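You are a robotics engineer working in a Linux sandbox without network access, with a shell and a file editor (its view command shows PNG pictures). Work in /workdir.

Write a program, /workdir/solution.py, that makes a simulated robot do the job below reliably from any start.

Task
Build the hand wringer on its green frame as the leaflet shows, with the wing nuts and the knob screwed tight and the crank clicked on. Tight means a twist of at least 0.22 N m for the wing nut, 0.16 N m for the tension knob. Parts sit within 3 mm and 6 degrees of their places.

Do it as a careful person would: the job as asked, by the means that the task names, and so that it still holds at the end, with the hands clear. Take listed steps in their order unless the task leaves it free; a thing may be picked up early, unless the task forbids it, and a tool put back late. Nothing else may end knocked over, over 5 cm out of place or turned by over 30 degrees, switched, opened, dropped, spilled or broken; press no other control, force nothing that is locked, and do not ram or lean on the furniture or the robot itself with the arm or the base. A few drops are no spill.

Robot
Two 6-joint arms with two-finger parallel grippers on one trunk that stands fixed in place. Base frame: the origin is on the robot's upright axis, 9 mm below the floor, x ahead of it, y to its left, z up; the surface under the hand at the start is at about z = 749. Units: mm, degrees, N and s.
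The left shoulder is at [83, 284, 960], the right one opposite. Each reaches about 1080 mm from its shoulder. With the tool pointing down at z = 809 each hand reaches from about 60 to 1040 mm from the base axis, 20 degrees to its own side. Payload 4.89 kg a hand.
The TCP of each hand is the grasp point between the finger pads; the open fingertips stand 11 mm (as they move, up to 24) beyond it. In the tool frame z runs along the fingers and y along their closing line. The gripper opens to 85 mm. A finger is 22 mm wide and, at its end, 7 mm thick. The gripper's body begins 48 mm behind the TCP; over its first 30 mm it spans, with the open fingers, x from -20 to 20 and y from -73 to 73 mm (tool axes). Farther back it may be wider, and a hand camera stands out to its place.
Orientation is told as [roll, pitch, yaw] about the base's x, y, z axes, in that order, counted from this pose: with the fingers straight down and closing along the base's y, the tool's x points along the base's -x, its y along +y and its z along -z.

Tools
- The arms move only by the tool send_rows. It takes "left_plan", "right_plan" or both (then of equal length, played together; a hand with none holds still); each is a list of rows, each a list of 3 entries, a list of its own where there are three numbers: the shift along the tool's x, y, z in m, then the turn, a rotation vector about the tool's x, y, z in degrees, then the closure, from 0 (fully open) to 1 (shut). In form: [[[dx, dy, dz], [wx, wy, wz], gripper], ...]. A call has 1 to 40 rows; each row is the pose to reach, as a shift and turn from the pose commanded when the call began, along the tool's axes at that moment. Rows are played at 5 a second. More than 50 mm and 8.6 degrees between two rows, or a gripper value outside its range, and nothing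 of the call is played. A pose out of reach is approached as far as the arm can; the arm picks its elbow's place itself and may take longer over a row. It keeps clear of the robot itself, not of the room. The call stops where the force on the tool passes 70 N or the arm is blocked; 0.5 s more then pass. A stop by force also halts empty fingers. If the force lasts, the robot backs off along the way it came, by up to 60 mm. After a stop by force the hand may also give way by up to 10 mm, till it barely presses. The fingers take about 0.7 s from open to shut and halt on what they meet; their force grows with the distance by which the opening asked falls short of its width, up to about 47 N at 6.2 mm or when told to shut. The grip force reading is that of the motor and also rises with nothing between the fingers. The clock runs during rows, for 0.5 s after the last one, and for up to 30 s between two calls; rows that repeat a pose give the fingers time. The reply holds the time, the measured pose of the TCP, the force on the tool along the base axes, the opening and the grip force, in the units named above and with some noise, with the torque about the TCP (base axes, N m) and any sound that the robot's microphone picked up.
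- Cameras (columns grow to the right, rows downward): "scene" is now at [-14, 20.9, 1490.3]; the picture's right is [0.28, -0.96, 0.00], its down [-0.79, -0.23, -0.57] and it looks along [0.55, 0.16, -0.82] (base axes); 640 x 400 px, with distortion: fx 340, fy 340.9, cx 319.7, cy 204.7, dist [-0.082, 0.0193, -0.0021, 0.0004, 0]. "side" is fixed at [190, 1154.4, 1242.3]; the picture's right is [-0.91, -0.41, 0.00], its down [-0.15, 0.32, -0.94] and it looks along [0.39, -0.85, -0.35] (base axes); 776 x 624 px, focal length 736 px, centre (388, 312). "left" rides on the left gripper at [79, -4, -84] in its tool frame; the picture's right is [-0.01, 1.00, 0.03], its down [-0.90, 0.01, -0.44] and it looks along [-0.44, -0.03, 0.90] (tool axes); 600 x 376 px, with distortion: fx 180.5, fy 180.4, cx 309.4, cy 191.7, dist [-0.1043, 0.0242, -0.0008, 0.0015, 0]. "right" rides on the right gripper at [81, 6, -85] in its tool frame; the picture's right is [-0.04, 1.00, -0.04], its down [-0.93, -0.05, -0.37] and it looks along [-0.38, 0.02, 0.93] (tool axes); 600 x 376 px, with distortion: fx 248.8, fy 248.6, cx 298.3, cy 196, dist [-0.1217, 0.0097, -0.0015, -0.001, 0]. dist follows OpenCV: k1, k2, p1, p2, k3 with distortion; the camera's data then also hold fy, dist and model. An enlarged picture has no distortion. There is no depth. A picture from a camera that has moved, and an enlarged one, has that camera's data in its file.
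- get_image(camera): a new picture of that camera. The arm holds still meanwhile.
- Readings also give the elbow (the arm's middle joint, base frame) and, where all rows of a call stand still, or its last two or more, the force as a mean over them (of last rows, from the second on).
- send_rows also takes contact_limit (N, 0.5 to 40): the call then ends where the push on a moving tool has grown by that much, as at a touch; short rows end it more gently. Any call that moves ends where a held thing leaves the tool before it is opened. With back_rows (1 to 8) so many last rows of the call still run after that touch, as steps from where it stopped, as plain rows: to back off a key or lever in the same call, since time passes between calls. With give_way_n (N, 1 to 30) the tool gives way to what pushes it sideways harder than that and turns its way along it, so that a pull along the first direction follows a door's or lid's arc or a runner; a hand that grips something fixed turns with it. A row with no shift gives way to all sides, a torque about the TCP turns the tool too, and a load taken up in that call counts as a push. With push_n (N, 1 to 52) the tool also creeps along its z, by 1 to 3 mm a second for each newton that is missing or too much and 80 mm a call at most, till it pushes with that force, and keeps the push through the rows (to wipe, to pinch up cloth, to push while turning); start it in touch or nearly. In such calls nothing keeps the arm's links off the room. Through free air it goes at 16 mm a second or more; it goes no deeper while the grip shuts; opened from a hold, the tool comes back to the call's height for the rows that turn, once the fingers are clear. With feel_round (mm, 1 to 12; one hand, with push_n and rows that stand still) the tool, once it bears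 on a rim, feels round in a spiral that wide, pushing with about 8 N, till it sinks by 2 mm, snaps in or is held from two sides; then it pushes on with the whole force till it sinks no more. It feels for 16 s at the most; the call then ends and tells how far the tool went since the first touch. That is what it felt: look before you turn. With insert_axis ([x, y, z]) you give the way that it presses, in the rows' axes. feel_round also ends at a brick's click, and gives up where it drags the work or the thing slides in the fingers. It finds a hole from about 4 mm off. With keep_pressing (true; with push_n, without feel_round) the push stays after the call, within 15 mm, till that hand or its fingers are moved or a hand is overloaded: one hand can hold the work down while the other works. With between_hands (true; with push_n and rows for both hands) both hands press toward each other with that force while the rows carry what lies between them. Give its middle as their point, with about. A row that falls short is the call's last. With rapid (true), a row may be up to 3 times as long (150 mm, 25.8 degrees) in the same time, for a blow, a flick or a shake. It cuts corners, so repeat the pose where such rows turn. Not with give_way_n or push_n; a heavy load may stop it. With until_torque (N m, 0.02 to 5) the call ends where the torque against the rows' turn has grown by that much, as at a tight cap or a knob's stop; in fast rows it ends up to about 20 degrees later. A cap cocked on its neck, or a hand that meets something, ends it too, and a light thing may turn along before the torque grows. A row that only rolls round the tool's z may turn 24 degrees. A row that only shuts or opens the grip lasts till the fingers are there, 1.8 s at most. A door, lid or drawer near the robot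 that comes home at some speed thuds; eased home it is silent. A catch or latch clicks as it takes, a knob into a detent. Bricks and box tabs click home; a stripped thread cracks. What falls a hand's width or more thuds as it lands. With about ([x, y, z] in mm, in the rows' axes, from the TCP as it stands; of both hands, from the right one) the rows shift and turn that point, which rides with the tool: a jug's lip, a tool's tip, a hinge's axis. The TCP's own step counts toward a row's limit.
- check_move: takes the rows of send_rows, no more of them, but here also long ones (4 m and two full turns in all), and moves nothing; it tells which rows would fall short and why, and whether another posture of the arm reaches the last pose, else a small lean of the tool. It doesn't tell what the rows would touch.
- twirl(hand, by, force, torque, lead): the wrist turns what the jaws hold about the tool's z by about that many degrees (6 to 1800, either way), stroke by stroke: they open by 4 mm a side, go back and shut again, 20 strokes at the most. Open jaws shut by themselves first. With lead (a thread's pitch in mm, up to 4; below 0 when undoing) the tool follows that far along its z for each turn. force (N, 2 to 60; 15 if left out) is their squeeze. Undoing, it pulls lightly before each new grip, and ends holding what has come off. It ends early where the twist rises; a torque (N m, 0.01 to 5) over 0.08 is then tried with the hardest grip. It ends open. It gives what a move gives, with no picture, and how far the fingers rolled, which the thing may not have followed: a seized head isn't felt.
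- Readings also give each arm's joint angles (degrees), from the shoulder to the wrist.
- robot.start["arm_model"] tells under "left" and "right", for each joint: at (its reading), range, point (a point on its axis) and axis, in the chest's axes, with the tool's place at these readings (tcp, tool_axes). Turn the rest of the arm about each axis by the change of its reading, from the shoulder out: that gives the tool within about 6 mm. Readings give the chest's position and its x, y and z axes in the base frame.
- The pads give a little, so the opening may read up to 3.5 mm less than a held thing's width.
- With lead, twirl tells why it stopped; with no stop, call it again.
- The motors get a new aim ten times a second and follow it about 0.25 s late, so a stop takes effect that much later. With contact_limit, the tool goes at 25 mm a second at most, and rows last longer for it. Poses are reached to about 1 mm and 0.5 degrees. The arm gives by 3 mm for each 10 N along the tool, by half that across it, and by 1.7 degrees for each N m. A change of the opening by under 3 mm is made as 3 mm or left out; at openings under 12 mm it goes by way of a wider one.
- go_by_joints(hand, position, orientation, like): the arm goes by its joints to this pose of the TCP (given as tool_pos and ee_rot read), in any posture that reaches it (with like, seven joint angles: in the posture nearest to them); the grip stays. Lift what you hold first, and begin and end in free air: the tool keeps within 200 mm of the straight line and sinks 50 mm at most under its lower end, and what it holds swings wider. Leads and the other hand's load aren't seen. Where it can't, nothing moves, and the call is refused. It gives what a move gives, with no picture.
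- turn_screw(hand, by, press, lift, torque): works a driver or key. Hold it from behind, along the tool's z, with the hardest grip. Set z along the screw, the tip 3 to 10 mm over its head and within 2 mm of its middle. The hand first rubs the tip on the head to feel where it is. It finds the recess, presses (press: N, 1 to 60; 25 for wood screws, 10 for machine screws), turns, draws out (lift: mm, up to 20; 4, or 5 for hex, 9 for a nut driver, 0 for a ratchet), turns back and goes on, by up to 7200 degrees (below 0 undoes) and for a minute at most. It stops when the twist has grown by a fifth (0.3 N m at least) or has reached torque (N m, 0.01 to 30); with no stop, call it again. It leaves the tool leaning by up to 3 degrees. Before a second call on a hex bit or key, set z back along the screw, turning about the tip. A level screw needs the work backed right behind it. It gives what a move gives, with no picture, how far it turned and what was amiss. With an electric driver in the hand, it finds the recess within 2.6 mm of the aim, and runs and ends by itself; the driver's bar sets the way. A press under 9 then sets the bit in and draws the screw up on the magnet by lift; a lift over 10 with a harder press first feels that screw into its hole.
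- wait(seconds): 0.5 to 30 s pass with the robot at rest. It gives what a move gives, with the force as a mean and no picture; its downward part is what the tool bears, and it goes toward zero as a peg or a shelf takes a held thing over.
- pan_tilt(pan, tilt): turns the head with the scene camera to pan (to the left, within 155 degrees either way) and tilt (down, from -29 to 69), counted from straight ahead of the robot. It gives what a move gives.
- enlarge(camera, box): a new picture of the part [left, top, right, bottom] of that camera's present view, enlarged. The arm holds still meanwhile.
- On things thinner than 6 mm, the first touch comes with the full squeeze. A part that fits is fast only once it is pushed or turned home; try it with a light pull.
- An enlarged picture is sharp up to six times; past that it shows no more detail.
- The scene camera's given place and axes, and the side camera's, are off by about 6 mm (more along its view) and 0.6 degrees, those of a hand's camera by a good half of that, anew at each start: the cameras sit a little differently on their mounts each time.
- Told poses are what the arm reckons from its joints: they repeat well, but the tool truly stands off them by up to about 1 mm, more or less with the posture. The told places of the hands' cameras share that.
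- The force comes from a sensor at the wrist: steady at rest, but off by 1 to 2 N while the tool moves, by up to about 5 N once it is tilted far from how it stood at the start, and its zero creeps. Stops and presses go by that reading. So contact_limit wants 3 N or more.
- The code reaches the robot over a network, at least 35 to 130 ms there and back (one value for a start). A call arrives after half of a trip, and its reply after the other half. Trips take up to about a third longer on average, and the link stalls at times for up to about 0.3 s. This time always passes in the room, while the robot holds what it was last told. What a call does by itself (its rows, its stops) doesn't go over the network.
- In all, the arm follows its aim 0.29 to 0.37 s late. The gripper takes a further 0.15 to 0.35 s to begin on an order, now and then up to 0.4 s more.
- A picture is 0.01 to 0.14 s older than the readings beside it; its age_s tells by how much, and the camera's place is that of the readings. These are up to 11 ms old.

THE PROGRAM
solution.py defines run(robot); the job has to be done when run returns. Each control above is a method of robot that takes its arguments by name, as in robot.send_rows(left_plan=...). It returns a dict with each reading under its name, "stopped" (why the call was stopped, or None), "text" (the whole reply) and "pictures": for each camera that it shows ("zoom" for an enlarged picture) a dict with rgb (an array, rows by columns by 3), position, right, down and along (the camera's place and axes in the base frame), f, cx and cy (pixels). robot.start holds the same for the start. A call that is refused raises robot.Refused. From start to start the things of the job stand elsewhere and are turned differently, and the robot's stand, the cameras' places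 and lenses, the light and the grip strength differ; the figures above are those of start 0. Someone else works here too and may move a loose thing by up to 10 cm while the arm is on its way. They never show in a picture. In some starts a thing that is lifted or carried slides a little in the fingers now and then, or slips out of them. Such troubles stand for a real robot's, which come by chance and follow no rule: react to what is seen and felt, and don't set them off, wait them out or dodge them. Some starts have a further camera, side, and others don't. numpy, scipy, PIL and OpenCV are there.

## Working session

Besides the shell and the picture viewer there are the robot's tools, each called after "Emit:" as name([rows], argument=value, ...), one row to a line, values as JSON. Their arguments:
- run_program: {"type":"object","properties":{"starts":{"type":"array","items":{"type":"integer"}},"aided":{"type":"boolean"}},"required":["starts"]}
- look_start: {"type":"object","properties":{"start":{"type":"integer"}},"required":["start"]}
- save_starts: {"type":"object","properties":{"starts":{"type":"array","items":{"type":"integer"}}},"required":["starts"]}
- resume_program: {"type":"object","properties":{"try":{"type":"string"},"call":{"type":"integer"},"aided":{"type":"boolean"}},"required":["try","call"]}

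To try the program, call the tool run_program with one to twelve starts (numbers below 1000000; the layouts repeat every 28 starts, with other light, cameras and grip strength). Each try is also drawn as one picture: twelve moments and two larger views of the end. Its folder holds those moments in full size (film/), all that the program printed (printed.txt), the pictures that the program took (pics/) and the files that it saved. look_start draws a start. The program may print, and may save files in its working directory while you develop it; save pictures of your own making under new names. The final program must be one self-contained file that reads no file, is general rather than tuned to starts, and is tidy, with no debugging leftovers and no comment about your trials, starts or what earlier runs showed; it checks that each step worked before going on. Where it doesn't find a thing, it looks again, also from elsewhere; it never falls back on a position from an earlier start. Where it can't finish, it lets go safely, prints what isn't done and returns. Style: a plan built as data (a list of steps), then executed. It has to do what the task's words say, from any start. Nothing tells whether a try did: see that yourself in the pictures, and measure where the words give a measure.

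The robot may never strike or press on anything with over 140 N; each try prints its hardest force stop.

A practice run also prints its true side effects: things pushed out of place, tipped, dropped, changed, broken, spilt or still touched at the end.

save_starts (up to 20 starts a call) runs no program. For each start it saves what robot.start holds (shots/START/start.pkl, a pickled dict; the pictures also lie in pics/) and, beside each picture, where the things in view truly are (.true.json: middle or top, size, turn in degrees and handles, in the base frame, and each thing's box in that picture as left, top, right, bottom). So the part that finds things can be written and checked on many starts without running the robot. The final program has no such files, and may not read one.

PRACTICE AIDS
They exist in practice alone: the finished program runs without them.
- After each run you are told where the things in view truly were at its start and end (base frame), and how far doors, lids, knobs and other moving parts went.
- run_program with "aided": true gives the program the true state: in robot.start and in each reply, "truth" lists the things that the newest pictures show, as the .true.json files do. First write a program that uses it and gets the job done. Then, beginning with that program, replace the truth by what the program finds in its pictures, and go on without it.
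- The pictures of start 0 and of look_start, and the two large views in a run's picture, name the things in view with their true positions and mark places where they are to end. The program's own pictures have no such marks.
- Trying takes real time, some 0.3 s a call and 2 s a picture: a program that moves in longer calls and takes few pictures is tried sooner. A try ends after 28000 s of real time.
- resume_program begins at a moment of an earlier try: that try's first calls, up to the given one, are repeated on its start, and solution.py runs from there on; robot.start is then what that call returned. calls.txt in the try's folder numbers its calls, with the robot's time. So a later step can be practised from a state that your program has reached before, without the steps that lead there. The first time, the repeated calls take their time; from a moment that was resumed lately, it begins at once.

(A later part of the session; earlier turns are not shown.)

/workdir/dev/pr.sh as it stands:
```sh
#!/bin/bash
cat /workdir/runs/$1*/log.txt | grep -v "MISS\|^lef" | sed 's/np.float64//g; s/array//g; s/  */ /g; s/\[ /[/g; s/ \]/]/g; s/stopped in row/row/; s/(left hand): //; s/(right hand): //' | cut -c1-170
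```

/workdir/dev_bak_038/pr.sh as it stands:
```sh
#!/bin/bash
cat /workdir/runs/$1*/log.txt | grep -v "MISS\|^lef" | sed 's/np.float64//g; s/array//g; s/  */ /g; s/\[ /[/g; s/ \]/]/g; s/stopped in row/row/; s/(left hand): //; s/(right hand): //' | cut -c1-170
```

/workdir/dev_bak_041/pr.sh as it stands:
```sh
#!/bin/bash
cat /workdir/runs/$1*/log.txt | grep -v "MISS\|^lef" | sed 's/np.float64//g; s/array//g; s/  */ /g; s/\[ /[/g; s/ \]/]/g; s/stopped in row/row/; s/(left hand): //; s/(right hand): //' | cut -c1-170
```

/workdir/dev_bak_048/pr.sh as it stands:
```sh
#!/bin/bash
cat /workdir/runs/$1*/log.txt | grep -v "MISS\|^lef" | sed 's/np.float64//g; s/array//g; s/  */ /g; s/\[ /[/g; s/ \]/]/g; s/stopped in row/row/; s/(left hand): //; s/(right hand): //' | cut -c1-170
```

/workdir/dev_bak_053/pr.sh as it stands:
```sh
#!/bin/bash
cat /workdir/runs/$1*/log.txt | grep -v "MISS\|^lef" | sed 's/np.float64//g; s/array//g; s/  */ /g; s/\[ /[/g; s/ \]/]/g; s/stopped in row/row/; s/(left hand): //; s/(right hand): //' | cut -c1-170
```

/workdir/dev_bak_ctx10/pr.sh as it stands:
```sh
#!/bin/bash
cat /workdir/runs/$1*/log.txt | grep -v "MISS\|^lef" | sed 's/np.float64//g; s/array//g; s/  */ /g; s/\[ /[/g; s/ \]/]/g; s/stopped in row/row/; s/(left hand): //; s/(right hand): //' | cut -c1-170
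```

```bash
cd /workdir/dev && cat p4_see.py p5b_survey.py
```

```text
# ---------------------------------------------------------------- finding things in pictures

PAINTS = {      # brightness, red over green and green over blue against the table's (logarithms), and their spreads
    "table": ((-0.15, 0.0, 0.0), (0.22, 0.03, 0.04)),
    "green": ((-0.55, -0.42, -0.05), (0.4, 0.17, 0.11)),
    "red": ((-0.7, 0.85, -0.05), (0.45, 0.3, 0.3)),
    "brass": ((-0.35, 0.14, 0.64), (0.35, 0.1, 0.25)),
    "wood": ((-0.35, 0.21, 0.27), (0.35, 0.115, 0.14)),
    "brown": ((-0.95, 0.25, 0.05), (0.3, 0.16, 0.12)),
    "black": ((-1.2, -0.05, -0.08), (0.35, 0.1, 0.1)),
    "steel": ((-0.3, -0.05, -0.1), (0.42, 0.07, 0.07)),
    "grey": ((-0.45, -0.07, -0.14), (0.22, 0.08, 0.07)),
    "white": ((0.2, -0.045, -0.075), (0.22, 0.07, 0.06))}


def tones(rgb):
    r, g, b = np.moveaxis(np.log(rgb.astype(np.float32) + 8), -1, 0)
    return np.stack([(r + g + b) / 3, r - g, g - b], -1)


def likeness(colours, paint):
    middle, spread = np.float32(PAINTS[paint])
    return np.exp(-0.5 * (((colours - middle) / spread) ** 2).sum(-1))


def table_top(bare, least):
    """The convex hull of the large patches of bare table that are at least so wide."""
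    patches = cv2.morphologyEx(cv2.medianBlur(bare.astype(np.uint8), 5), cv2.MORPH_OPEN, np.ones((least, least)))
    outlines = cv2.findContours(patches, cv2.RETR_EXTERNAL, cv2.CHAIN_APPROX_SIMPLE)[0]
    large = [outline for outline in outlines if cv2.contourArea(outline) >= 0.3 * max(map(cv2.contourArea, outlines))]
    top = np.zeros(bare.shape, np.uint8)
    return cv2.fillConvexPoly(top, cv2.convexHull(np.vstack(large)), 1) if large else top


class Overhead(Picture):
    """A picture redrawn as if its camera looked straight down, with maps (in percent) of paints and edge directions."""

    def __init__(self, picture, space, screens):
        eye, size = picture.pose[:3, 3], np.array([picture.width, picture.height])
        self.source, self.level, self.low, self.high = picture, space[:, 2].min(), space[:, :2].min(0), space[:, :2].max(0)
        seen = picture.on_level(box((0, 0.5, 1), (0, 0.5, 1), (0,))[:, :2] * size, self.level)
        self.grain = max(0.6, 1 / picture.scale(seen[4]))
        cast = eye + (space - eye) / np.maximum((eye[2] - space[:, 2:]) / (eye[2] - self.level), 0.3)
        low = np.maximum(cast.min(0), seen.min(0))
        high = np.maximum(np.minimum(cast.max(0), seen.max(0)), low + 30)
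        xs, ys = np.arange(low[0], high[0], self.grain), np.arange(high[1], low[1], -self.grain)
        ground = np.stack(np.broadcast_arrays(xs, ys[:, None], self.level), -1, dtype=np.float32)
        uv = np.array([picture.project(row) for row in ground], np.float32)
        super().__init__({"rgb": sample(picture.rgb, uv), "f": (eye[2] - self.level) / self.grain,
                          "cx": (eye[0] - low[0]) / self.grain, "cy": (high[1] - eye[1]) / self.grain}, shift(*eye) @ turn(x=180))
        self.open = picture.inside(uv, 2).astype(np.uint8)
        for shape, pose in screens:
            self.cover(shape, pose)
        colours = tones(cv2.GaussianBlur(self.rgb, (0, 0), 0.7))
        plain = colours[(self.open > 0) & self.within(ground) & (np.abs(colours[..., 1:] - 0.1) < 0.22).all(-1)]
        colours -= np.median(plain, axis=0) if len(plain) else 0
        like = {paint: likeness(colours, paint) for paint in PAINTS}
        rivals = 4 * like["table"] + 0.3 * np.max(list(like.values()), axis=0) + 0.01
        self.maps = {paint: like[paint] / (0.7 * like[paint] + rivals) for paint in PAINTS}
        self.top = table_top((self.open > 0) & self.within(ground) & (like["table"] > 0.07), round(12 / self.grain))
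        gx, gy = (cv2.Sobel(self.smooth, cv2.CV_32F, *order, scale=1 / 8) for order in ((1, 0), (0, 1)))
        energy = (gx * gx + gy * gy).sum(-1) + 30
        self.maps["straight"] = cv2.GaussianBlur((gx * gx - gy * gy).sum(-1) / energy, (0, 0), 1)
        self.maps["slanted"] = cv2.GaussianBlur((2 * gx * gy).sum(-1) / energy, (0, 0), 1)
        neutral = np.exp(-0.5 * (((colours[..., 1:] + 0.05) / 0.15) ** 2).sum(-1))
        self.maps["wire"] = np.maximum(self.maps["steel"], np.maximum(self.maps["black"], (1 - 30 / energy) * neutral))
        self.maps["print"] = np.clip(4 * cv2.blur(1 - 30 / energy, (round(50 / self.grain),) * 2) - 0.6, 0, 1)
        self.maps, self.smooth = {name: np.round(100 * values).astype(np.int8) for name, values in self.maps.items()}, None

    def within(self, points):
        return ((points[..., :2] >= self.low) & (points[..., :2] <= self.high)).all(-1)

    def quality(self, point):
        """How well the point shows: steep and close views are the best."""
        ray = point - self.pose[:3, 3]
        return unit(ray)[2] ** 4 * min(self.source.f[0] / np.linalg.norm(ray), 2.0)

    def outlines(self, shape, pose, origin=0, step=1):
        below = [s for s in (apply(pose, solid) for solid in shape.solids) if s[:, 2].max() < self.pose[2, 3] - 5]
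        return [cv2.convexHull(((self.project(s) - origin) / step * 16).astype(np.int32)) for s in below]

    def cover(self, shape, pose):
        """Leaves out what this shape takes up."""
        taken = np.zeros(self.open.shape, np.uint8)
        for outline in self.outlines(shape, pose):
            cv2.fillConvexPoly(taken, outline, 1, shift=4)
        self.open[cv2.dilate(taken, None, iterations=math.ceil(1.5 / self.grain)) > 0] = 0

    def blots(self, kind, most):
        """The places that look most like the kind's paint, with their strengths."""
        radius = min(kind.shape.radius, 1.5 * np.median(kind.shape.high - kind.shape.low)) / self.grain
        paint = self.maps[kind.paints.split()[0]] * np.float32(0.01) * self.open * (1 if kind in FACING else self.top)
        blur = [cv2.blur(cv2.blur(paint, (n, n)), (n, n)) for n in (2 * round(k * radius) + 1 for k in (0.35, 1.2))]
        strength, found = blur[0] - 0.7 * blur[1], []
        while len(found) < most and strength.max() > 0.06:
            _, best, _, uv = cv2.minMaxLoc(strength)
            cv2.circle(strength, uv, round(radius), 0, -1)
            spot = self.on_level(uv, self.level + apply(kind.faces[0], kind.shape.centre)[2])[0]
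            if self.within(spot):
                found.append((best, spot))
        return found

    def stencils(self, kind, pose, origin, step, size):
        """What the maps should hold where the thing has this pose."""
        paints = kind.paints.split()
        layers = {name: np.zeros((size, size), np.float32) for name in paints + ["open", "straight", "slanted"]}
        for k, outline in enumerate(self.outlines(kind.shape, pose, origin, step)):
            for name in (paints[min(k, len(paints) - 1)], "open"):
                cv2.fillConvexPoly(layers[name], outline, 1, shift=4)
        body = layers["open"]
        ring = cv2.dilate(body, None, iterations=1 + math.ceil(4 / (step * self.grain))) - cv2.dilate(body, None)
        area = sum(layers[name].sum() for name in set(paints)) + 1e-6
        for name in set(paints):
            layers[name] = (layers[name] - 0.7 * ring * layers[name].sum() / (ring.sum() + 1e-6)) / area
        body /= body.sum() + 1e-6
        shape = kind.detail if self.grain < 0.7 else kind.shape
        index, outline = shape.edges_seen(apply(inv(pose), self.pose[:3, 3]), 250)
        uv = self.project(apply(pose, shape.points[index]))
        along = self.project(apply(pose, shape.points[index] + shape.along[index])) - uv
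        weight = np.linalg.norm(along, axis=1) * shape.weight[index] * np.where(outline, 1, 0.5)
        angle = 2 * np.arctan2(along[:, 1], along[:, 0])
        u, v = np.clip(np.round((uv - origin) / step).astype(int), 0, size - 1).T
        np.add.at(layers["straight"], (v, u), -np.cos(angle) * weight / weight.sum())
        np.add.at(layers["slanted"], (v, u), -np.sin(angle) * weight / weight.sum())
        return layers

    def match(self, kind, poses, reach):
        """Slides the thing up to reach over the table from each of the poses, which share their middle. Returns,
        for each, the best score (up to 1), the pose with it and the share of the thing that is in view."""
        step = max(1, round(min(kind.shape.radius / 45, reach / 10) / self.grain))
        uv = self.project(np.vstack([apply(pose, box(*zip(kind.shape.low, kind.shape.high))) for pose in poses]))
        uv, slack = np.clip(uv, -300, np.array([self.width, self.height]) + 300), math.ceil(reach / self.grain / step)
        size = math.ceil((np.ptp(uv, axis=0).max() + 12 / self.grain) / step) + 4
        corner = np.round((uv.min(0) + uv.max(0) - size * step) / 2)
        across = size + 2 * slack

        def window(image):
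            return cv2.warpAffine(image, np.c_[np.eye(2), slack * step - corner], (across * step,) * 2, flags=cv2.INTER_NEAREST)
        windows, shown, found = {}, window(self.open).astype(np.float32), []
        for pose in poses:
            layers = self.stencils(kind, pose, corner + (step - 1) / 2, step, size)
            for name in layers.keys() - windows.keys():
                windows[name] = cv2.resize(shown if name == "open" else window(self.maps[name]) * shown / 100,
                                           (across, across), interpolation=cv2.INTER_AREA)
            total = sum(cv2.matchTemplate(windows[name], layer, cv2.TM_CCORR) for name, layer in layers.items() if name != "open")
            _, score, _, (u, v) = cv2.minMaxLoc(total)
            share = (windows["open"][v:v + size, u:u + size] * layers["open"]).sum()
            mm = step / self.scale(apply(pose, kind.shape.centre))
            found.append((score / 2, shift((u - slack) * mm, (slack - v) * mm) @ pose, share))
        return found


def lying(kind, faces, spot, level):
    """The poses, all round, in which a thing may lie at the spot."""
    poses = []
    for face in faces:
        alike = sum(abs((face @ twin @ inv(face))[2, 2] - 1) < 1e-6 for twin in kind.twins)
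        count = math.ceil(360 / alike / np.clip(400 / kind.shape.radius, 4, 15))
        poses += [shift(*spot, level) @ turn(z=k * 360 / alike / count) @ face for k in range(count)]
    return [pose for pose in poses if kind not in FACING or abs(heading(pose[:3, 0])) < 35]


def refine_lying(pictures, kind, pose, reaches, screens, shake=False):
    """Fits a thing that lies on the table; a round one on its side may also have rolled."""
    spin = 0.05 if kind is SPRING else 8
    if kind.round and abs(pose[2, 2]) < 0.7:
        spread, axes = (5, 5, 0.6, spin, 0.05, 8), turn(z=heading(pose[:3, 2]))
    else:
        spread, axes = (5, 5, 0.3, 0.05, 0.05, spin), upright(pose)
    return refine(pictures, kind.shape, pose, spread, reaches, screens, axes, shake)


def rate(views, kind, pose):
    """How well the views bear out that the thing is there."""
    scores, shares = np.array([view.match(kind, [pose], 2.0)[0][::2] for view in views]).T
    weights = np.array([view.quality(apply(pose, kind.shape.centre)) for view in views]) * shares
    return min(1, shares.sum() / 0.8) * (scores @ weights) / (shares @ weights + 1e-6)


def overlap(shape, pose, other, other_pose):
    middle = apply(inv(other_pose) @ pose, [shape.solids[0].mean(0)])
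    return other.depth(middle)[0] > -2 or distance(shape, pose, other, other_pose, 1) < -3


def sightings(views, kind, faces, screens, most):
    """Poses, with their scores, in which the views may show a thing of this kind."""
    blots = [(strength * view.quality(spot) ** 0.5, spot, view) for view in views for strength, spot in view.blots(kind, most)]
    shape, found, tried = kind.shape, [], []
    near = min(shape.radius, 60)
    for _, spot, view in sorted(blots, key=lambda blot: -blot[0]):
        if len(tried) >= 2 * most or sum(np.linalg.norm(spot - other) < near for other in tried) >= 2 \
                or any(score > 0.65 and shape.depth(apply(inv(pose), [spot]))[0] > -8 for score, pose in found):
            continue
        tried.append(spot)
        matches = sorted(view.match(kind, lying(kind, faces, spot[:2], view.level), 0.7 * shape.radius + 8), key=lambda m: -m[0])
        best, first, _ = matches[0]
        rivals = [pose for score, pose, _ in matches if score > max(best - 0.06, 0.3)
                  and all(apart(pose, first @ twin)[1] > 50 for twin in kind.twins)]
        middle = apply(first, shape.centre)
        showing = [v for v in views
                   if v is not view and v.source.inside(v.source.project(middle), -near * v.source.scale(middle))[0]]
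        showing = [view] + sorted(showing, key=lambda v: -v.quality(middle))[:4]
        reach = 2 * max(view.grain, shape.radius / 45)
        for pose in [first] + rivals[:1]:
            pose, _ = refine_lying([v.source for v in showing], kind, pose, (reach + 2, reach, 2), screens)
            found.append((rate(showing, kind, pose), pose))
    return found


def search(views, wanted, known, leasts):
    """Looks for the wanted kinds (one entry a thing) among the known shapes; returns the kinds and poses found."""
    wanted, known, found = list(wanted), list(known), []
    for least in leasts:
        tries = {kind: wanted.count(kind) + 1 + (least < 0.5) + 3 * (kind is FRAME) for kind in wanted}
        rated = [(*seen, kind) for kind, most in tries.items() for seen in sightings(views, kind, kind.faces, known, most)]
        for score, pose, kind in sorted(rated, key=lambda r: -r[0]):
            if score > least - 0.06 * (kind in ROLLERS) and kind in wanted \
                    and not any(overlap(kind.shape, pose, *other) for other in known):
                wanted.remove(kind)
                known.append((kind.shape, pose))
                found.append((kind, pose))
                if score < 0.5: say("weak", kind.name, score)      # dev
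                for view in views:
                    view.cover(kind.shape, pose)
    return found


def best_pose(views, kind, guess, screens):
    """How the thing lies, on whichever face or propped up, by close views from several sides; and that fit's support."""
    shape, pictures = kind.shape, [view.source for view in views]
    middle = apply(guess, shape.centre)
    steepest = max(views, key=lambda view: view.quality(middle))
    starts = [guess]
    for face in kind.faces + kind.tumbled:
        matches = sorted(steepest.match(kind, lying(kind, [face], middle[:2], steepest.level), 25), key=lambda m: -m[0])
        for _ in range(2):
            starts += [pose for _, pose, _ in matches[:1]]
            matches = [m for m in matches if all(apart(m[1], starts[-1] @ twin)[1] > 50 for twin in kind.twins)]

    def worth(fit):
        edges = sum(evidence(picture, kind.detail, fit[0], screens) for picture in pictures)
        sunk = apply(fit[0], shape.corners)[:, 2].min() < steepest.level - 4
        return 0 if sunk else max(edges, 1) * fit[1] * rate(views, kind, fit[0]) ** 2
    flat = sorted((refine_lying(pictures, kind, start, (5, 3, 2, 1, 0.6), screens) for start in starts), key=worth)
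    ray = (steepest.pose[:3, 3] - middle) / (steepest.pose[2, 3] - middle[2])
< truncated lines 248-274 >
...), leans):
            tool = shift(*target) @ turn(z=yaw) @ turn(y=-lean) @ DOWN @ shift(*-aim)
            if self.is_clear(arm, [tool], FULL_GAP, margin) and abs(arm.posture(tool)[1]) < 160:
                yield tool

    def overhead(self, picture, space, arm=None, but=None):
        return Overhead(picture, space, self.screens(picture, arm, but))

    def find_frame(self):
        """Finds the frame and the leaflet roughly, with the head's camera."""
        for arm in self.arms:
            self.go(arm, None, FULL_GAP)
        space = box((350, 1150), (-400, 600), (self.table, self.table + 260))
        for pan, tilt in ((12, 50), (-5, 42), (25, 56)):
            self.robot.pan_tilt(pan=pan, tilt=tilt)
            view = self.overhead(Picture(self.robot.get_image(camera="scene")["pictures"]["scene"]), space)
            keep("scene", view.source)
            for kind, least in ((FRAME, 0.4), (LEAFLET, 0.28)):
                if not self.of(kind):
                    self.things += [Thing(kind, pose, "fixed") for _, pose in search([view], [kind], [], (least,))]
            if len(self.things) == 2:
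                break
        if not self.of(FRAME):
            raise Trouble("the frame is not in sight")
        self.frame = self.of(FRAME)[0]

    def mount_by_pads(self, arm):
        """How the hand's camera sits, going by where it shows the open pads; and that fit's merit."""
        picture = Picture(self.robot.get_image(camera=arm.name)["pictures"][arm.name])

        def place(x, _):
            return inv(arm.told_mount @ motion(x))
        fit = max((fit_edges([picture], PADS, place, MOUNT_SPREAD, (3, 2, 1.2, 0.8), start=np.r_[start, 0, 0, 0])
                   for start in box((-6, -2, 2, 6), (-6, -2, 2, 6), (-8, 0, 8))), key=lambda fit: fit.merit)
        say("pads", arm.name, fit.merit, fit.x)
        return arm.told_mount @ motion(fit.x), fit.merit

    def view_frame(self, arm):
        """Pictures of the frame from all round, each with its arm and with the frame's pose in the camera's axes."""
        choice, tools, views, merit = list(self.viewpoints(arm, self.frame.centre, 390, margin=40)), [], [], 0
        while choice and len(tools) < 4:
            tools.append(choice.pop(int(np.argmax([variety(tools + [tool]) for tool in choice]))))
        for tool in sorted(tools, key=lambda T: arm.side * arm.posture(T)[1]):
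            try:
                self.go(arm, tool, FULL_GAP)
            except Trouble:
                continue
            if merit < 0.92:
                arm.mount, merit = max((arm.mount, merit), self.mount_by_pads(arm), key=lambda fit: fit[1])
            picture = arm.look(self.frame.corners, 25)
            view = self.overhead(picture, self.around(self.frame.centre, 220, STUD_TOP), arm, self.frame)
            pose, ray = view.match(FRAME, [self.frame.pose], 55)[0][1], unit(self.frame.centre - picture.pose[:3, 3])
            for depth in (0, -10, 10, -20, 20):
                fit, support = refine([picture], FRAME.shape, shift(*ray * depth) @ pose, (8, 8, 8, 0.5, 0.5, 2),
                                      (8, 6, 4, 3, 2, 1.5, 1, 0.7), [arm.screen(picture)])
                if support > 0.62:
                    self.frame.pose = upright(fit)
                    views.append((picture, arm, inv(picture.pose) @ fit))
                    break
            say("frame view", arm.name, support, depth, six_of(fit))
        if len(views) < 2:
            raise Trouble("the frame does not show well enough")
        return views

    def calibrate(self, views):
        """Finds the frame exactly, and how each hand's camera truly sits."""
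        spread, middle = np.array((8, 8, 8, 2) + 2 * MOUNT_SPREAD), shift(*FRAME.shape.centre)

        def unpack(x):
            return (self.frame.pose @ motion(np.r_[x[:3], 0, 0, x[3]]),
                    {arm: arm.told_mount @ motion(six) for arm, six in zip(self.arms, x[4:].reshape(2, 6))})

        def misfit(x):
            frame, mounts = unpack(x)
            return np.concatenate(
                [x / spread] + [six_of(mounts[arm] @ inv(arm.mount)) / np.repeat((0.15, 0.5), 3) for arm in self.arms]
                + [six_of(inv(frame @ middle) @ picture.tool @ mounts[arm] @ fit @ middle) / np.repeat((0.4, 0.15), 3)
                   for picture, arm, fit in views])
        fit = least_squares(misfit, np.zeros(len(spread)), loss="soft_l1", x_scale=spread)      # dev
        say("calibrated", fit.x[4:], np.abs(fit.fun).max(), six_of(self.frame.pose))
        self.frame.pose, mounts = unpack(least_squares(misfit, np.zeros(len(spread)), loss="soft_l1", x_scale=spread).x)
        for picture, arm, _ in views:
            arm.mount = mounts[arm]
            picture.pose = picture.tool @ arm.mount
            keep("cal", picture)

    def around(self, point, reach, height=110):
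        return box(pm(reach), pm(reach), (0, height)) + [point[0], point[1], self.table]

    def look_down(self, spot, length, half, turned=0):
        """A picture of the table round the spot from above, with the arm that took it, if a hand gets there."""
        target = np.r_[spot[:2], self.table]
        for arm in sorted(self.arms, key=lambda arm: np.linalg.norm(arm.shoulder - target)):
            tools = list(itertools.islice(self.viewpoints(arm, target, length, (-10, 8, 25), 30), 4 * turned + 1))
            if tools and not (arm.load or arm.dazzled) and self.way_to(arm, tools[-1]):
                self.go(arm, tools[-1], FULL_GAP)
                patch = shift(*target) @ turn(z=heading(tools[-1][:3, 0]))
                picture = arm.look(apply(patch, box(pm(0.6 * half), pm(half), (0,))), 0)
                keep("sweep", picture)
                return [(picture, arm)]
        return []

    def missing(self):
        return [kind for kind in LOOSE for _ in range(kind.count - len(self.of(kind)))]

    def add_found(self, views, wanted, leasts):
        self.things += [Thing(kind, pose) for kind, pose in search(views, wanted, self.screens(None), leasts)]

    def take_stock(self, shots):
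        """Finds whatever is not yet known in the pictures, the large things first."""
        space = box((-370, 340), (-660, 620), (0, 110)) + self.frame.pose[:3, 3]
        views = [self.overhead(picture, space, arm) for picture, arm in shots]
        self.add_found(views, [kind for kind in self.missing() if kind.shape.radius > 35], (0.6, 0.47))
        rollers = self.of(GREY, "loose") + self.of(WHITE, "loose")
        if len(rollers) == 2 and not self.of(CRADLE):
            x, y, _ = (rollers[0].pose + rollers[1].pose)[:3, 3] / 2
            self.things.append(Thing(CRADLE, shift(x, y, self.table) @ turn(z=heading(rollers[0].pose[:3, 0])), "fixed"))
            for view in views:
                view.cover(CRADLE.shape, self.things[-1].pose)
        self.add_found(views, self.missing(), (0.5, 0.42))

    def place_leaflet(self, shots):
        for leaflet in self.of(LEAFLET):
            space = self.around(leaflet.centre, 260, 200)
            views = [self.overhead(picture, space, arm, leaflet) for picture, arm in shots]
            for view in views:
                view.maps["print"] //= 10
            pivot, standing = shift(*leaflet.centre), lifted(leaflet.pose, self.table - leaflet.pose[2, 3])
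            poses = [pivot @ turn(z=yaw) @ inv(pivot) @ standing for yaw in range(-10, 11, 2)]
            starts = sorted((max(view.match(LEAFLET, poses, 45), key=lambda m: m[0]) for view in views), key=lambda m: -m[0])
            fits = []
            for start in [shift(dx) @ pose for _, pose, _ in starts[:3] for dx in (0, 12)] + poses[::2]:
                fits.append(refine([view.source for view in views], LEAFLET.shape, start, (15, 15, 0.3, 0.05, 0.05, 8),
                                   (18, 12, 8, 5, 3, 2), [(FRAME.shape, self.frame.pose)]))
                if fits[-1][1] > 0.62:
                    break
            say("leaflet", [(round(f[1], 2), six_of(f[0])[[0, 1, 5]]) for f in fits])
            leaflet.pose = max(fits, key=lambda fit: fit[1])[0]

    def scan_table(self, turned=0):
        spots = self.frame.pose[:2, 3] + PATCHES
        return [shot for spot in spots for shot in self.look_down(spot, 470 - 70 * turned, 320, turned)]

    def scan_from_head(self):
        """Enlarged pictures of the table from the head's camera, whose place is corrected by how it shows the frame."""
        for arm in self.arms:
            self.go(arm, None)
        view = Picture(self.robot.get_image(camera="scene")["pictures"]["scene"])
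        parts = [self.frame.corners] + [self.around(spot, 170, 30) for spot in self.frame.pose[:2, 3] + PATCHES]
        pictures = [Picture(enlarged(self.robot, "scene", view, part, 10)) for part in parts]
        overhead = self.overhead(pictures[0], self.around(self.frame.centre, 220, STUD_TOP), but=self.frame)
        seen, _ = refine(pictures[:1], FRAME.shape, overhead.match(FRAME, [self.frame.pose], 55)[0][1],
                         (8, 8, 8, 0.5, 0.5, 1), (8, 6, 4, 3, 2, 1.5, 1))
        for picture in pictures:
            picture.pose = self.frame.pose @ inv(seen) @ picture.pose
            keep("head", picture)
        say("head", _, six_of(inv(self.frame.pose) @ seen))
        return [(picture, None) for picture in pictures[1:]]

    def survey(self):
        self.find_frame()
        views = [view for arm in self.arms for view in self.view_frame(arm)]
        self.calibrate(views)
        shots = [(picture, arm) for picture, arm, _ in views if not arm.dazzled] + self.scan_table()
        if any(arm.dazzled for arm in self.arms):
            shots += self.scan_from_head()
        self.place_leaflet(shots)
        self.take_stock(shots)
        if self.missing():
            self.take_stock(self.scan_table(1))
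        if self.missing():
            self.take_stock(self.scan_from_head())
        self.area = np.vstack([thing.corners[:, :2] for thing in self.things if thing.kind is not LEAFLET])
        say("survey", [k.name for k in self.missing()])

    def share_shown(self, eye, thing, but):
        """How much of the thing is not hidden from the eye by the others."""
        points = apply(thing.pose, thing.kind.shape.skin[::len(thing.kind.shape.skin) // 60 + 1])
        shown = np.ones(len(points), bool)
        for shape, pose in self.screens(None, but=but):
            shown &= ~shape.hides(apply(inv(pose), eye), apply(inv(pose), points))
        return shown.mean()

    def round_trip(self, thing, count, but):
        """Takes a hand to so many places round the thing from which it shows well, and yields the arm at each."""
        choices, rays, last = [], [], None
        for arm, length in itertools.product(self.arms, thing.kind.shape.radius + np.array((190, 280, 380))):
            for tool in self.viewpoints(arm, thing.centre, length, (-10, 10, 30), 15) if not arm.load else ():
                eye = apply(tool, arm.mount[:3, 3])
                shown = self.share_shown(eye, thing, but) - length / 600 - arm.dazzled
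                choices.append((shown, unit(eye - thing.centre), arm, tool))
        while choices and len(rays) < count:
            worth = [shown + 0.15 * (arm is last) + 0.8 * min([np.linalg.norm(ray - other) for other in rays] or [ray[2]])
                     for shown, ray, arm, _ in choices]
            _, ray, arm, tool = choices.pop(int(np.argmax(worth)))
            if self.way_to(arm, tool):
                self.go(arm, tool, FULL_GAP)
                rays.append(ray)
                last = arm
                yield arm

    def inspect(self, thing):
        """Looks at a thing from several sides to tell how it lies; returns how surely (above 0) it is what it seemed."""
        space = self.around(thing.centre, thing.kind.shape.radius + 30, max(40, np.ptp(thing.corners[:, 2])))
        views = []
        for arm in self.round_trip(thing, 3, thing):
            picture = arm.look(space, 0)
            views.append(Overhead(picture, space, [(UPPER_FRAME, self.frame.pose), arm.screen(picture)]))
        if not views:
            return 0
        guess = thing.pose      # dev
        thing.pose, support = best_pose(views, thing.kind, thing.pose, self.backdrop(thing))
        score = rate(views, thing.kind, thing.pose)
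        say(" inspect", thing.kind.name, support, score, thing.centre, thing.pose[2, :3], truth(self, thing, thing.pose))
        inspected(self, views, thing, guess)      # dev
        clashes = any(overlap(thing.kind.shape, thing.pose, *other) for other in self.backdrop(thing))
        return (score + thing.kind.ragged > 0.45) * (support + 2 * score + thing.kind.ragged - (1.9 if clashes else 1.5))

    def backdrop(self, but=None, paint=""):
        """The shapes among which a thing that has fallen is looked for; with a paint, only the frame, the leaflet
        and those of that paint."""
        return [(UPPER_FRAME if t is self.frame else t.kind.shape, t.pose) for t in self.things
                if t is not but and t.state not in ("held", "lost") and (paint in t.kind.paints or t.kind in FACING)]

    def candidates(self, kind, spot):
        """Yields what may be a thing of this kind: round the spot first, then all over the table."""
        half, places = kind.shape.radius + 120, []
        space = box((-420, 380), (-700, 680), (0, 110)) + self.frame.pose[:3, 3]
        for look in (lambda: self.look_down(spot, 2 * half + 30, 1.6 * half) + self.look_down(spot, 440, 400, 1),
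                     self.scan_table, lambda: self.scan_table(1), self.scan_from_head):
            shots = look()
            for known in (self.backdrop(), self.backdrop(paint=kind.paints.split()[0])):
                views = [Overhead(picture, space, known + ([arm.screen(picture)] if arm else [])) for picture, arm in shots]
                seen = sorted(sightings(views, kind, kind.faces + kind.tumbled, known, 3), key=lambda s: -s[0])
                say(" sightings", kind.name, [(round(s, 2), apply(T, kind.shape.centre)[:2].round().tolist()) for s, T in seen[:5]])
                for score, pose in seen:
                    thing = Thing(kind, pose)
                    if score > 0.38 and all(np.linalg.norm(thing.centre - other) > 25 for other in places):
                        places.append(thing.centre)
                        yield thing

    def find_again(self, kind, spot):
        """Looks for a thing that is not where it was, till it is sure or has looked everywhere. Returns whether it is found."""
        found, best = [], 0
        for thing in self.candidates(kind, spot):
            self.things.append(thing)
            try:
                sureness = self.inspect(thing)
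            finally:
                self.things.remove(thing)
            if sureness > best:
                found, best = [thing], sureness
            if best > 0.3:
                break
        self.things += found
        return bool(found)
```

```bash
cd /workdir/dev && sed -n 228,254p p4_see.py; sed -n 1,28p p5b_survey.py; cat t_after.py; cat lib.py; cat x_dev.py
```

```text
def best_pose(views, kind, guess, screens):
    """How the thing lies, on whichever face or propped up, by close views from several sides; and that fit's support."""
    shape, pictures = kind.shape, [view.source for view in views]
    middle = apply(guess, shape.centre)
    steepest = max(views, key=lambda view: view.quality(middle))
    starts = [guess]
    for face in kind.faces + kind.tumbled:
        matches = sorted(steepest.match(kind, lying(kind, [face], middle[:2], steepest.level), 25), key=lambda m: -m[0])
        for _ in range(2):
            starts += [pose for _, pose, _ in matches[:1]]
            matches = [m for m in matches if all(apart(m[1], starts[-1] @ twin)[1] > 50 for twin in kind.twins)]

    def worth(fit):
        edges = sum(evidence(picture, kind.detail, fit[0], screens) for picture in pictures)
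        sunk = apply(fit[0], shape.corners)[:, 2].min() < steepest.level - 4
        return 0 if sunk else max(edges, 1) * fit[1] * rate(views, kind, fit[0]) ** 2
    flat = sorted((refine_lying(pictures, kind, start, (5, 3, 2, 1, 0.6), screens) for start in starts), key=worth)
    ray = (steepest.pose[:3, 3] - middle) / (steepest.pose[2, 3] - middle[2])
    propped = max((refine(pictures, shape, shift(*ray * height) @ pose, (6, 6, 6, 12, 12, 12), (8, 5, 4, 3, 2, 1, 0.6), screens)
                   for pose, _ in flat[-4:] for height in (2, 10)), key=worth)
    say("  best pose", [(round(worth(f)), round(f[1], 2), round(rate(views, kind, f[0]), 2), f[0][2, :3].round(1).tolist()) for f in flat[-4:] + [propped]])      # dev
    pose, support = propped if worth(propped) > 1.4 * worth(flat[-1]) else flat[-1]
    if kind is SPRING:      # its coils tell more than its outline
        support = np.mean([promise(picture, kind.detail, inv(picture.pose) @ pose, ()) for picture in pictures]) ** 2
    return pose, support


# ---------------------------------------------------------------- looking round

MOUNT_SPREAD = (3, 3, 5, 0.35, 0.35, 0.35)
PATCHES = ((-160, -400), (90, -380), (-190, -20), (170, 0), (110, 400), (-160, 380))      # of the table, round the frame


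def variety(tools):
    """How much the orientations of these poses differ, about all axes."""
    turns = np.array([tool[:3, :3] for tool in tools])
    turns -= turns.mean(0)
    return round(np.linalg.det(np.einsum("kij,kil->jl", turns, turns) + 0.01 * np.eye(3)), 9)


class Surveyor(World):
    def viewpoints(self, arm, target, length, leans=(0, 18, 36), margin=25):
        """The tool's poses from which its camera, at that length, has the target well clear of the fingers."""
        aim = arm.mount[:3, 3] + length * np.array([-0.26, 0, 0.966])
        for yaw, lean in itertools.product(sorted(range(-150, 181, 30), key=abs), leans):
            tool = shift(*target) @ turn(z=yaw) @ turn(y=-lean) @ DOWN @ shift(*-aim)
            if self.is_clear(arm, [tool], FULL_GAP, margin) and abs(arm.posture(tool)[1]) < 160:
                yield tool

    def overhead(self, picture, space, arm=None, but=None):
        return Overhead(picture, space, self.screens(picture, arm, but))

    def find_frame(self):
# plan offline from the last saved inspection of a run: python3 t_after.py RUN KIND [n]
import sys; ARG=sys.argv[1:]; sys.argv=['x']
exec(open('/workdir/dev/t_plan.py').read().replace("__name__=='__main__'","False"))
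def after(run,kind,n=None):
    f=open(run+'/inspect.pkl','rb'); C=[]
    while True:
        try: C.append(pickle.load(f))
        except EOFError: break
    c=[c for c in C if kind in c['kind'] and n in(None,c['n'])][-1]
    w=world(run+'/state_cal.pkl'); w.things=[Thing(KA[a],T,s) for a,T,s in c['things']]; w.frame=w.of(FRAME)[0]
    t=Thing(KA[c['kind']],c['after']); w.things.append(t)
    st=[s for s in PLAN if s.kind is t.kind and not any(w.is_at(x,s) for x in w.of(t.kind,'fitted'))][0]
    return w,t,st
if __name__=='__main__' and ARG:
    w,t,st=after(ARG[0],ARG[1],int(ARG[2]) if ARG[2:] else None); t0=time.process_time()
    try: getattr(w,st.put)(st)
    except Trouble as e: LOG.append('FAIL %s'%e)
    _say(' '.join(LOG),round(time.process_time()-t0))
import glob,sys,json,os
os.environ["OFFLINE"]="1"
_src=''.join(open('/workdir/dev/'+f).read() for f in open('/workdir/dev/PARTS').read().split()+['x_dev.py'])
open('/tmp/_all.py','w').write(_src)
exec(compile(_src,'/tmp/_all.py','exec'))
K={k.name:k for k in LOOSE}
def pic(d):
    p=Picture({k:d[k] for k in ('rgb','f','fy','cx','cy','dist')},d['pose'],d['tool']); p.cam=d.get('cam'); return p
def truth_things(T):
    table=np.median([t['foot_top_z'][0] for t in T if 'roller' not in t['name']]); out=[]
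    for t in T:
        k=K[t['name']]; x,y,z=t['centre']
        yaw=t['yaw']+(0 if k in (GREY,WHITE,NUT,PALE,DARK) else 90)
        out.append(Thing(k,shift(x,y,table)@turn(z=yaw)@k.faces[k is NUT]))
    return table,out
def runpic(run,n,mounts):
    '''picture n of a run, with calibrated camera; mounts = [(mount,told_mount)]*2'''
    R=glob.glob(f'/workdir/runs/{run}')[0]; k=[int(l.split()[0]) for l in open(R+'/calls.txt') if l.split()[-1] in('enlarge','get_image')].index(n)
    f=[q for q in sorted(glob.glob(R+'/pics/*.png'),key=lambda q:int(q.split('/')[-1].split('_')[0])) if '/000_' not in q][k]; d=json.load(open(f[:-3]+'json')); d['rgb']=np.array(Image.open(f).convert('RGB'))
    return d
def calpic(run,n,state,hand=None):
    '''picture n of a run with its calibrated camera'''
    st=pickle.load(open(state,'rb')); d=runpic(run,n,None)
    m,tm=st['arms'][hand or 0][:2]; tool=camera_pose(d)@inv(tm)
    return Picture(d,tool@m,tool)
def crop(p,items,pts,size=300,pad=1.3):
    uv=p.project(pts); c=(uv.min(0)+uv.max(0))/2; h=np.ptp(uv,axis=0).max()/2*pad; s=size/(2*h)
    im=draw(p,items,s,False); M=np.float32([[1,0,size/2-(c[0]+.5)*s],[0,1,size/2-(c[1]+.5)*s]])
    return cv2.warpAffine(im,M,(size,size))[::-1,::-1]
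KA={k.name:k for k in list(globals().values()) if isinstance(k,Kind)}
def cases(run):
    f=open(f'/workdir/runs/{run}/cases.pkl','rb')
    while True:
        try: c=pickle.load(f)
        except EOFError: return
        c['run']=run; yield c
def casepic(c):
    p=Picture(runpic(c['run'],c['n'],None),c['cam'],c['tool'])
    return p,[(KA[n].shape,T) for n,T,s in c['things'] if s!='held']+[(gripper(round(min(max(c['gap'],0),85)),False),c['tool'])]

# ---- dev helpers
import pickle, os, time
from PIL import Image
np.set_printoptions(precision=2, suppress=True, linewidth=200)
import builtins
def say(*a):
    a=[round(float(v),2) if isinstance(v,(float,np.floating)) else v for v in a]
    if os.environ.get('OFFLINE'): builtins.print(*a)
    else:
        with open('log.txt','a') as f: builtins.print(*a,file=f)
def print(*a,**k):
    builtins.print(*a,**k)
    if not os.environ.get('OFFLINE'): say(*a)
def case(what,w,arm,p,thing,before,after):
    dbg(what+' '+thing.kind.name,p,[(thing.kind.shape,after)])
    with open('cases.pkl','ab') as f: pickle.dump(dict(what=what,n=w.robot._n,arm=arm.name,gap=arm.gap,cam=p.pose,tool=p.tool,kind=thing.kind.name,before=before,after=after,truth=w.robot._truth,things=[(t.kind.name,t.pose,t.state) for t in w.things if t is not thing]),f)
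def draw(p, items, scale=1, rot=True):
    im=cv2.resize(p.rgb,None,fx=scale,fy=scale,interpolation=cv2.INTER_CUBIC).copy()
    for shape,T in items:
        idx,uv,n,o=shown_edges(p,shape,inv(p.pose)@T,most=1500)
        for q,oo in zip(uv,o):
            q=(q+0.5)*scale-0.5
            cv2.circle(im,(int(q[0]*16),int(q[1]*16)),10,(255,0,255) if oo else (0,255,255),-1,cv2.LINE_AA,4)
    return np.ascontiguousarray(im[::-1,::-1] if rot else im)
_n=[0]
def dbg(name,p,items=()):
    Image.fromarray(draw(p,items,rot=p.tool is not None)).save(f'd{_n[0]:03d}_{name.replace(" ","_")}.jpg',quality=90)
T0=time.time()
class Counted:
    """counts calls and remembers the last truth"""
    def __init__(s,robot,n=0): s._r=robot; s._n=n; s.start=robot.start; s.Refused=robot.Refused; s._truth=None; s._clock=0
    def __getattr__(s,k):
        f=getattr(s._r,k)
        def call(**a):
            s._n+=1; _n[0]=s._n
            r=f(**a); s._clock=r.get('clock',s._clock)
            if r.get('truth') and k in ('enlarge','get_image'): s._truth=r['truth']
            if r.get('heard'): say('  HEARD',s._n,r['heard'])
            return r
        return call
def truth(w,thing,pose):
    """true middle minus the believed one (base axes), where the aid is on"""
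    T=getattr(w.robot,'_truth',None)
    if isinstance(T,dict): T=T.get('things')
    c=apply(pose,thing.kind.shape.corners); c=(c.min(0)+c.max(0))/2
    d=[np.array(t['centre'])-c for t in T or [] if t.get('name')==thing.kind.name and 'centre' in t]
    return 'TRUE%s'%min(d,key=np.linalg.norm).round(1) if d else ''
def surveyed(w):
    save_state(w,'cal')
    pickle.dump({'pics':KEPT,'things':[(t.kind.name,t.pose,t.state) for t in w.things]},open('sweep.pkl','wb'))
    say('SURVEY',w.robot._n,w.robot._clock,round(time.time()-T0),round(time.process_time()))
def save_state(w,name):
    st=dict(things=[(t.kind.name,t.pose,t.state) for t in w.things],arms=[(a.mount,a.told_mount,a.closure,None if a.load is None else (w.things.index(a.load.thing),a.load.grasp.pose,a.load.grasp.width,a.load.pose),dict(rgb=a.view.rgb,f=a.view.f[0],fy=a.view.f[1],cx=a.view.centre[0],cy=a.view.centre[1],dist=a.view.dist),a.aim,a.doubt) for a in w.arms],n=w.robot._n,area=w.area)
    pickle.dump(st,open(f'state_{name}.pkl','wb'))
def load_state(robot,path,start,cls=None):
    st=pickle.load(open(path,'rb')); robot=Counted(robot,st['n'])
    class Fake:
        def __getattr__(s,k): return getattr(robot,k)
    f=Fake(); f.start=pickle.load(open(f'/workdir/shots/{start}/start.pkl','rb'))
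    w=(cls or Builder)(f); w.robot=robot; w.area=st['area']
    K={k.name:k for k in globals().values() if isinstance(k,Kind)}
    w.things=[Thing(K[n],p,s) for n,p,s in st['things']]; w.frame=[t for t in w.things if t.kind is FRAME][0]
    rep=robot.wait(seconds=0.5)
    for a,(m,tm,c,l,v,aim,doubt) in zip(w.arms,st['arms']):
        a.robot=robot; a.mount,a.told_mount,a.closure=m,tm,c; a.read(rep); a.aim,a.doubt=aim,doubt
        a.view=Picture(v,np.eye(4))
        if l: a.load=Load(w.things[l[0]],Grasp(l[1],l[2]),l[3])
    return w
def side(w,pts,name,cam='side',margin=20,items=()):
    v=Picture(w.robot.get_image(camera=cam)['pictures'][cam]) if not hasattr(w,'_v'+cam) else getattr(w,'_v'+cam)
    setattr(w,'_v'+cam,v)
    dbg(name,Picture(enlarged(w.robot,cam,v,pts,margin)),items)
KEPT=[]
def pdict(p): return dict(rgb=p.rgb,f=p.f[0],fy=p.f[1],cx=p.centre[0],cy=p.centre[1],dist=p.dist,pose=p.pose,tool=p.tool)
def keep(cam,p,**more): KEPT.append(dict(pdict(p),cam=cam,**more))
def inspected(w,views,thing,guess):
    ims=[]
    for v in views:
        p=v.source; uv=p.project(thing.corners); c=(uv.min(0)+uv.max(0))/2; h=max(np.ptp(uv,axis=0).max()/2*1.5,30); s=150/h
        im=draw(p,[(thing.kind.shape,thing.pose)],s,False); M=np.float32([[1,0,150-(c[0]+.5)*s],[0,1,150-(c[1]+.5)*s]])
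        ims.append(cv2.warpAffine(im,M,(300,300))[::-1,::-1])
    Image.fromarray(np.hstack(ims)).save(f'd{_n[0]:03d}_inspect_{thing.kind.name.replace(" ","_")}.jpg',quality=90)
    with open('inspect.pkl','ab') as f: pickle.dump(dict(n=w.robot._n,kind=thing.kind.name,guess=guess,after=thing.pose,pics=[pdict(v.source) for v in views],truth=w.robot._truth,things=[(t.kind.name,t.pose,t.state) for t in w.things if t is not thing]),f)
def dbg_guides(w,pictures,thing,pose):
    Image.fromarray(np.hstack([cv2.resize(draw(p,[(thing.kind.shape,pose)]),(450,282),interpolation=cv2.INTER_AREA) for p in pictures])).save(f'd{_n[0]:03d}_guides_{thing.kind.name.replace(" ","_")}.jpg',quality=90)
    with open('guides.pkl','ab') as f: pickle.dump(dict(n=w.robot._n,kind=thing.kind.name,guess=thing.pose,after=pose,pics=[pdict(p) for p in pictures],truth=w.robot._truth,things=[(t.kind.name,t.pose,t.state) for t in w.things if t is not thing]),f)
_follow0=Arm.follow; _W=[]; _FAR=[300]
def _watching(s,poses,*a,**k):
    poses=list(poses)
    if _W and _W[0].frame and not os.environ.get('OFFLINE'):
        F=inv(_W[0].frame.pose); lw=s.leeway; s.leeway=MOST_LEEWAY
        x=max([apply(F,p[2])[:,0].max()+62 for p in map(s.posture,poses) if p] or [0]); s.leeway=lw
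        if x>_FAR[0]+2: _FAR[0]=x; say('  FAR',s.robot._n,round(x))
    return _follow0(s,poses,*a,**k)
Arm.follow=_watching
_init0=World.__init__
def _init(s,r): _init0(s,r); _W[:]=[s]
World.__init__=_init
```

```bash
cd /workdir/dev && ./pr.sh 056_start326 | awk '/^DONE/{buf=""} {buf=buf"\n"$0} END{print buf}' | grep -v "best pose\|sightings" | cut -c1-200 | head -60; echo ------; ./pr.sh 056_start319 | awk '/^DONE/{buf=""} {buf=buf"\n"$0} END{print buf}' | grep -v "sightings" | cut -c1-220 | head -50
```

```text
DONE drip pan 55 147.0 181 36
 locate pale bearing block left 0.91 [0.19 0.3 0.07 0. -0. -0.01]
 grip False 23.0 23.4 [-0.04 0.29 -0.02 -0.1 0.1 -0.2] [-0.3 -0.7 1.]
 locate pale bearing block left 0.86 [-6.85 -0.83 0.11 0. 0. -5.93]
== pale bearing block left 5.0 release at 16
 in hand [0.64, 0.63, 0.54, 0.54, 0.49, 0.65] 0.65 [-4.48 -0.19 4.65 -0.01 0.26 -0.47 0.74] TRUE[0.3 1.8 0.1]
 guide 0.96 [-0.14 0.12 0.09 0. 0. 0.]
 feed True [-0.23 0.06 139.88 -0.05 -0.65 -0.09] [-0.23 0.06 0.] [-0.9 0. 2.] None
 in hand [0.64, 0.68, 0.68, 0.68, 0.64, 0.71] 0.7 [-0.36 -0.07 1.4 -0.22 2.5 -0.08 0.12] TRUE[-1. 1.1 0.8]
 feed True [0.75 -0.15 137.7 -0.05 -0.35 0.06] [-0.35 -0.15 0.] [-0.1 0.3 2.4] None
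 in hand [0.66, 0.61, 0.71, 0.66, 0.67, 0.71] 0.7 [0.27 0.01 2.85 0.22 9.42 0.23 0.11] TRUE[-1.9 0.6 3.9]
Fitting the pale bearing block: the pale bearing block does not go in as it is held.
Fitting the pale bearing block: the pale bearing block has slid too far in the fingers.
Fitting the pale bearing block: the pale bearing block has slid too far in the fingers.
Fitting the pale bearing block: the pale bearing block has slid too far in the fingers.
Fitting the pale bearing block: the pale bearing block has slid too far in the fingers.
Fitting the pale bearing block: the pale bearing block has slid too far in the fingers.
Fitting the pale bearing block: the pale bearing block has slid too far in the fingers.
Fitting the pale bearing block: the pale bearing block has slid too far in the fingers.
Fitting the pale bearing block: the pale bearing block has slid too far in the fingers.
Fitting the pale bearing block: the pale bearing block has slid too far in the fingers.
Fitting the pale bearing block: the pale bearing block has slid too far in the fingers.
Fitting the pale bearing block: the pale bearing block has slid too far in the fingers.
Fitting the pale bearing block: the pale bearing block has slid too far in the fingers.
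Fitting the pale bearing block: the pale bearing block has slid too far in the fingers.
Clearing the left hand: the pale bearing block has slid too far in the fingers.
 HEARD 90 thud
 let go 36.3 [-1. 0.7 1.7] thud
Not finished: pale bearing block, pale bearing block, grey roller, white roller, dark bearing block, dark bearing block, coil spring, coil spring, pressure bar, gear guar
------

DONE wing nut 747 1515.7 2006 131
 locate tension knob right 0.92 [-0.15 -1.41 -1.37 -0.09 0.23 -5.81]
 grip False 38.7 38.9 [-0.18 -0.6 -0.83 -0.03 -0.11 -0.13] [0.7 0.7 2.1]
 locate tension knob right 0.82 [-1.44 0.63 1.03 -0.24 0.43 -0.45]
== tension knob right 2.47 (([36.65, -5.08, 0.]), 82.10285627932281)
 in hand [0.72, 0.46, 0.43, 0.72, 0.72, 0.72] 0.92 [-1.17 0.05 -0.05 -0.07 0.33 0.25 0.14] 
 guide 0.93 [0.15 0.1 -0.18 -0. -0. 0.]
 feed False [0.66 0.84 5.91 -0.09 -0.36 58.95] [0.66 0.84 0.] [-4.8 0.3 8.3] None
 turned [0.2 0.61 4.34 0.19 -0.17 8.57] [-2.4 1.9 -1.5] [0.21 0.14 0.02]
 let go 52.5 [-0.1 -0.3 0.3] None
 seen 0.94 [-1.16 0.28 -1.12 -0.01 0. 23.01] 
 turn 0 [-1.18 -0.37 -0.69] F [0. -0.6 4.] T 0.0 gap 38.7 -135.2
 seen 0.92 [-0.69 -0.09 -0.98 -0. -0.03 36.57] 
 seen 0.91 [-1.19 0.06 -0.95 -0.03 -0.05 35.25] 
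 seen 0.92 [-1.28 -0.07 -0.91 -0.01 -0.03 34.56] 
 seen 0.91 [-1.31 0.11 -1.03 -0.01 -0.04 32.63] 
 seen 0.92 [-1.32 0.48 -0.75 -0.01 -0.03 31.73] 
 seen 0.94 [-1.23 0.02 -1.08 -0.02 0. 30.2] 
Fitting the tension knob: the tension knob is not screwed down.
 seen 0.95 [-1.14 0.03 -0.95 -0.03 0. 30.6] 
 turn 0 [-1.27 -0.24 -0.79] F [0.7 -0.2 4.1] T 0.0 gap 38.7 -135.2
 seen 0.92 [-1.1 0.13 -0.96 -0. -0.04 36.12] 
 seen 0.91 [-1.21 0.09 -0.75 -0.01 -0.03 35.3] 
 seen 0.93 [-1.35 -0.02 -0.77 -0. -0.05 33.59] 
 seen 0.91 [-1.34 0.39 -0.62 -0.02 -0.04 32.11] 
 seen 0.92 [-1.15 -0.06 -0.77 -0.02 -0.03 31.67] 
 seen 0.95 [-1.03 -0.1 -0.95 -0.01 0.01 30.08] 
Fitting the tension knob: the tension knob is not screwed down.
 seen 0.96 [-1.05 -0.09 -1.05 -0.03 0. 30.34] 
 turn 0 [-0.94 0.01 -1.29] F [1.3 0.2 3.4] T -0.01 gap 38.7 -135.0
 seen 0.91 [-0.96 -0.51 -0.84 -0.01 -0.02 37.47] 
 seen 0.91 [-1.51 -0.29 -0.75 -0. -0.03 36.65] 
 seen 0.92 [-0.78 -0.24 -0.79 -0.01 -0.02 35.77] 
 seen 0.93 [-0.66 0.08 -0.83 0.01 -0.02 33.85] 
 seen 0.92 [-0.89 -0.56 -0.95 0. -0.03 33.13] 
 seen 0.95 [-0.64 -0.06 -0.95 -0. 0.01 32.69] 
Fitting the tension knob: the tension knob is not screwed down.
 seen 0.95 [-0.61 -0.06 -1.09 -0.01 0.01 33.14] 
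 turn 0 [-0.63 -0.14 -1.59] F [0.5 -0.1 4.6] T -0.01 gap 38.7 -135.2
 seen 0.91 [-0.94 -0.15 -0.92 -0.02 -0.04 37.14] 
 seen 0.92 [-0.65 0.22 -0.92 -0.01 -0.03 36.91] 
 seen 0.92 [-0.77 -0.18 -0.95 -0.01 -0.03 36.34] 
 seen 0.94 [-0.69 -0.13 -0.93 -0.01 -0.04 34.88] 
 seen 0.91 [-0.62 -0.07 -0.91 -0. -0.02 33.43] 
 seen 0.95 [-0.66 -0.26 -0.99 -0. 0.01 33.31] 
Fitting the tension knob: the tension knob is not screwed down.
 seen 0.95 [-0.96 -0.28 -1.1 -0.01 0. 33.78] 
 turn 0 [-0.97 0.12 -1.39] F [0.6 -0.5 4.2] T 0.02 gap 38.7 -134.8
 seen 0.92 [-1. -0.35 -0.98 -0. -0.03 36.96] 
```

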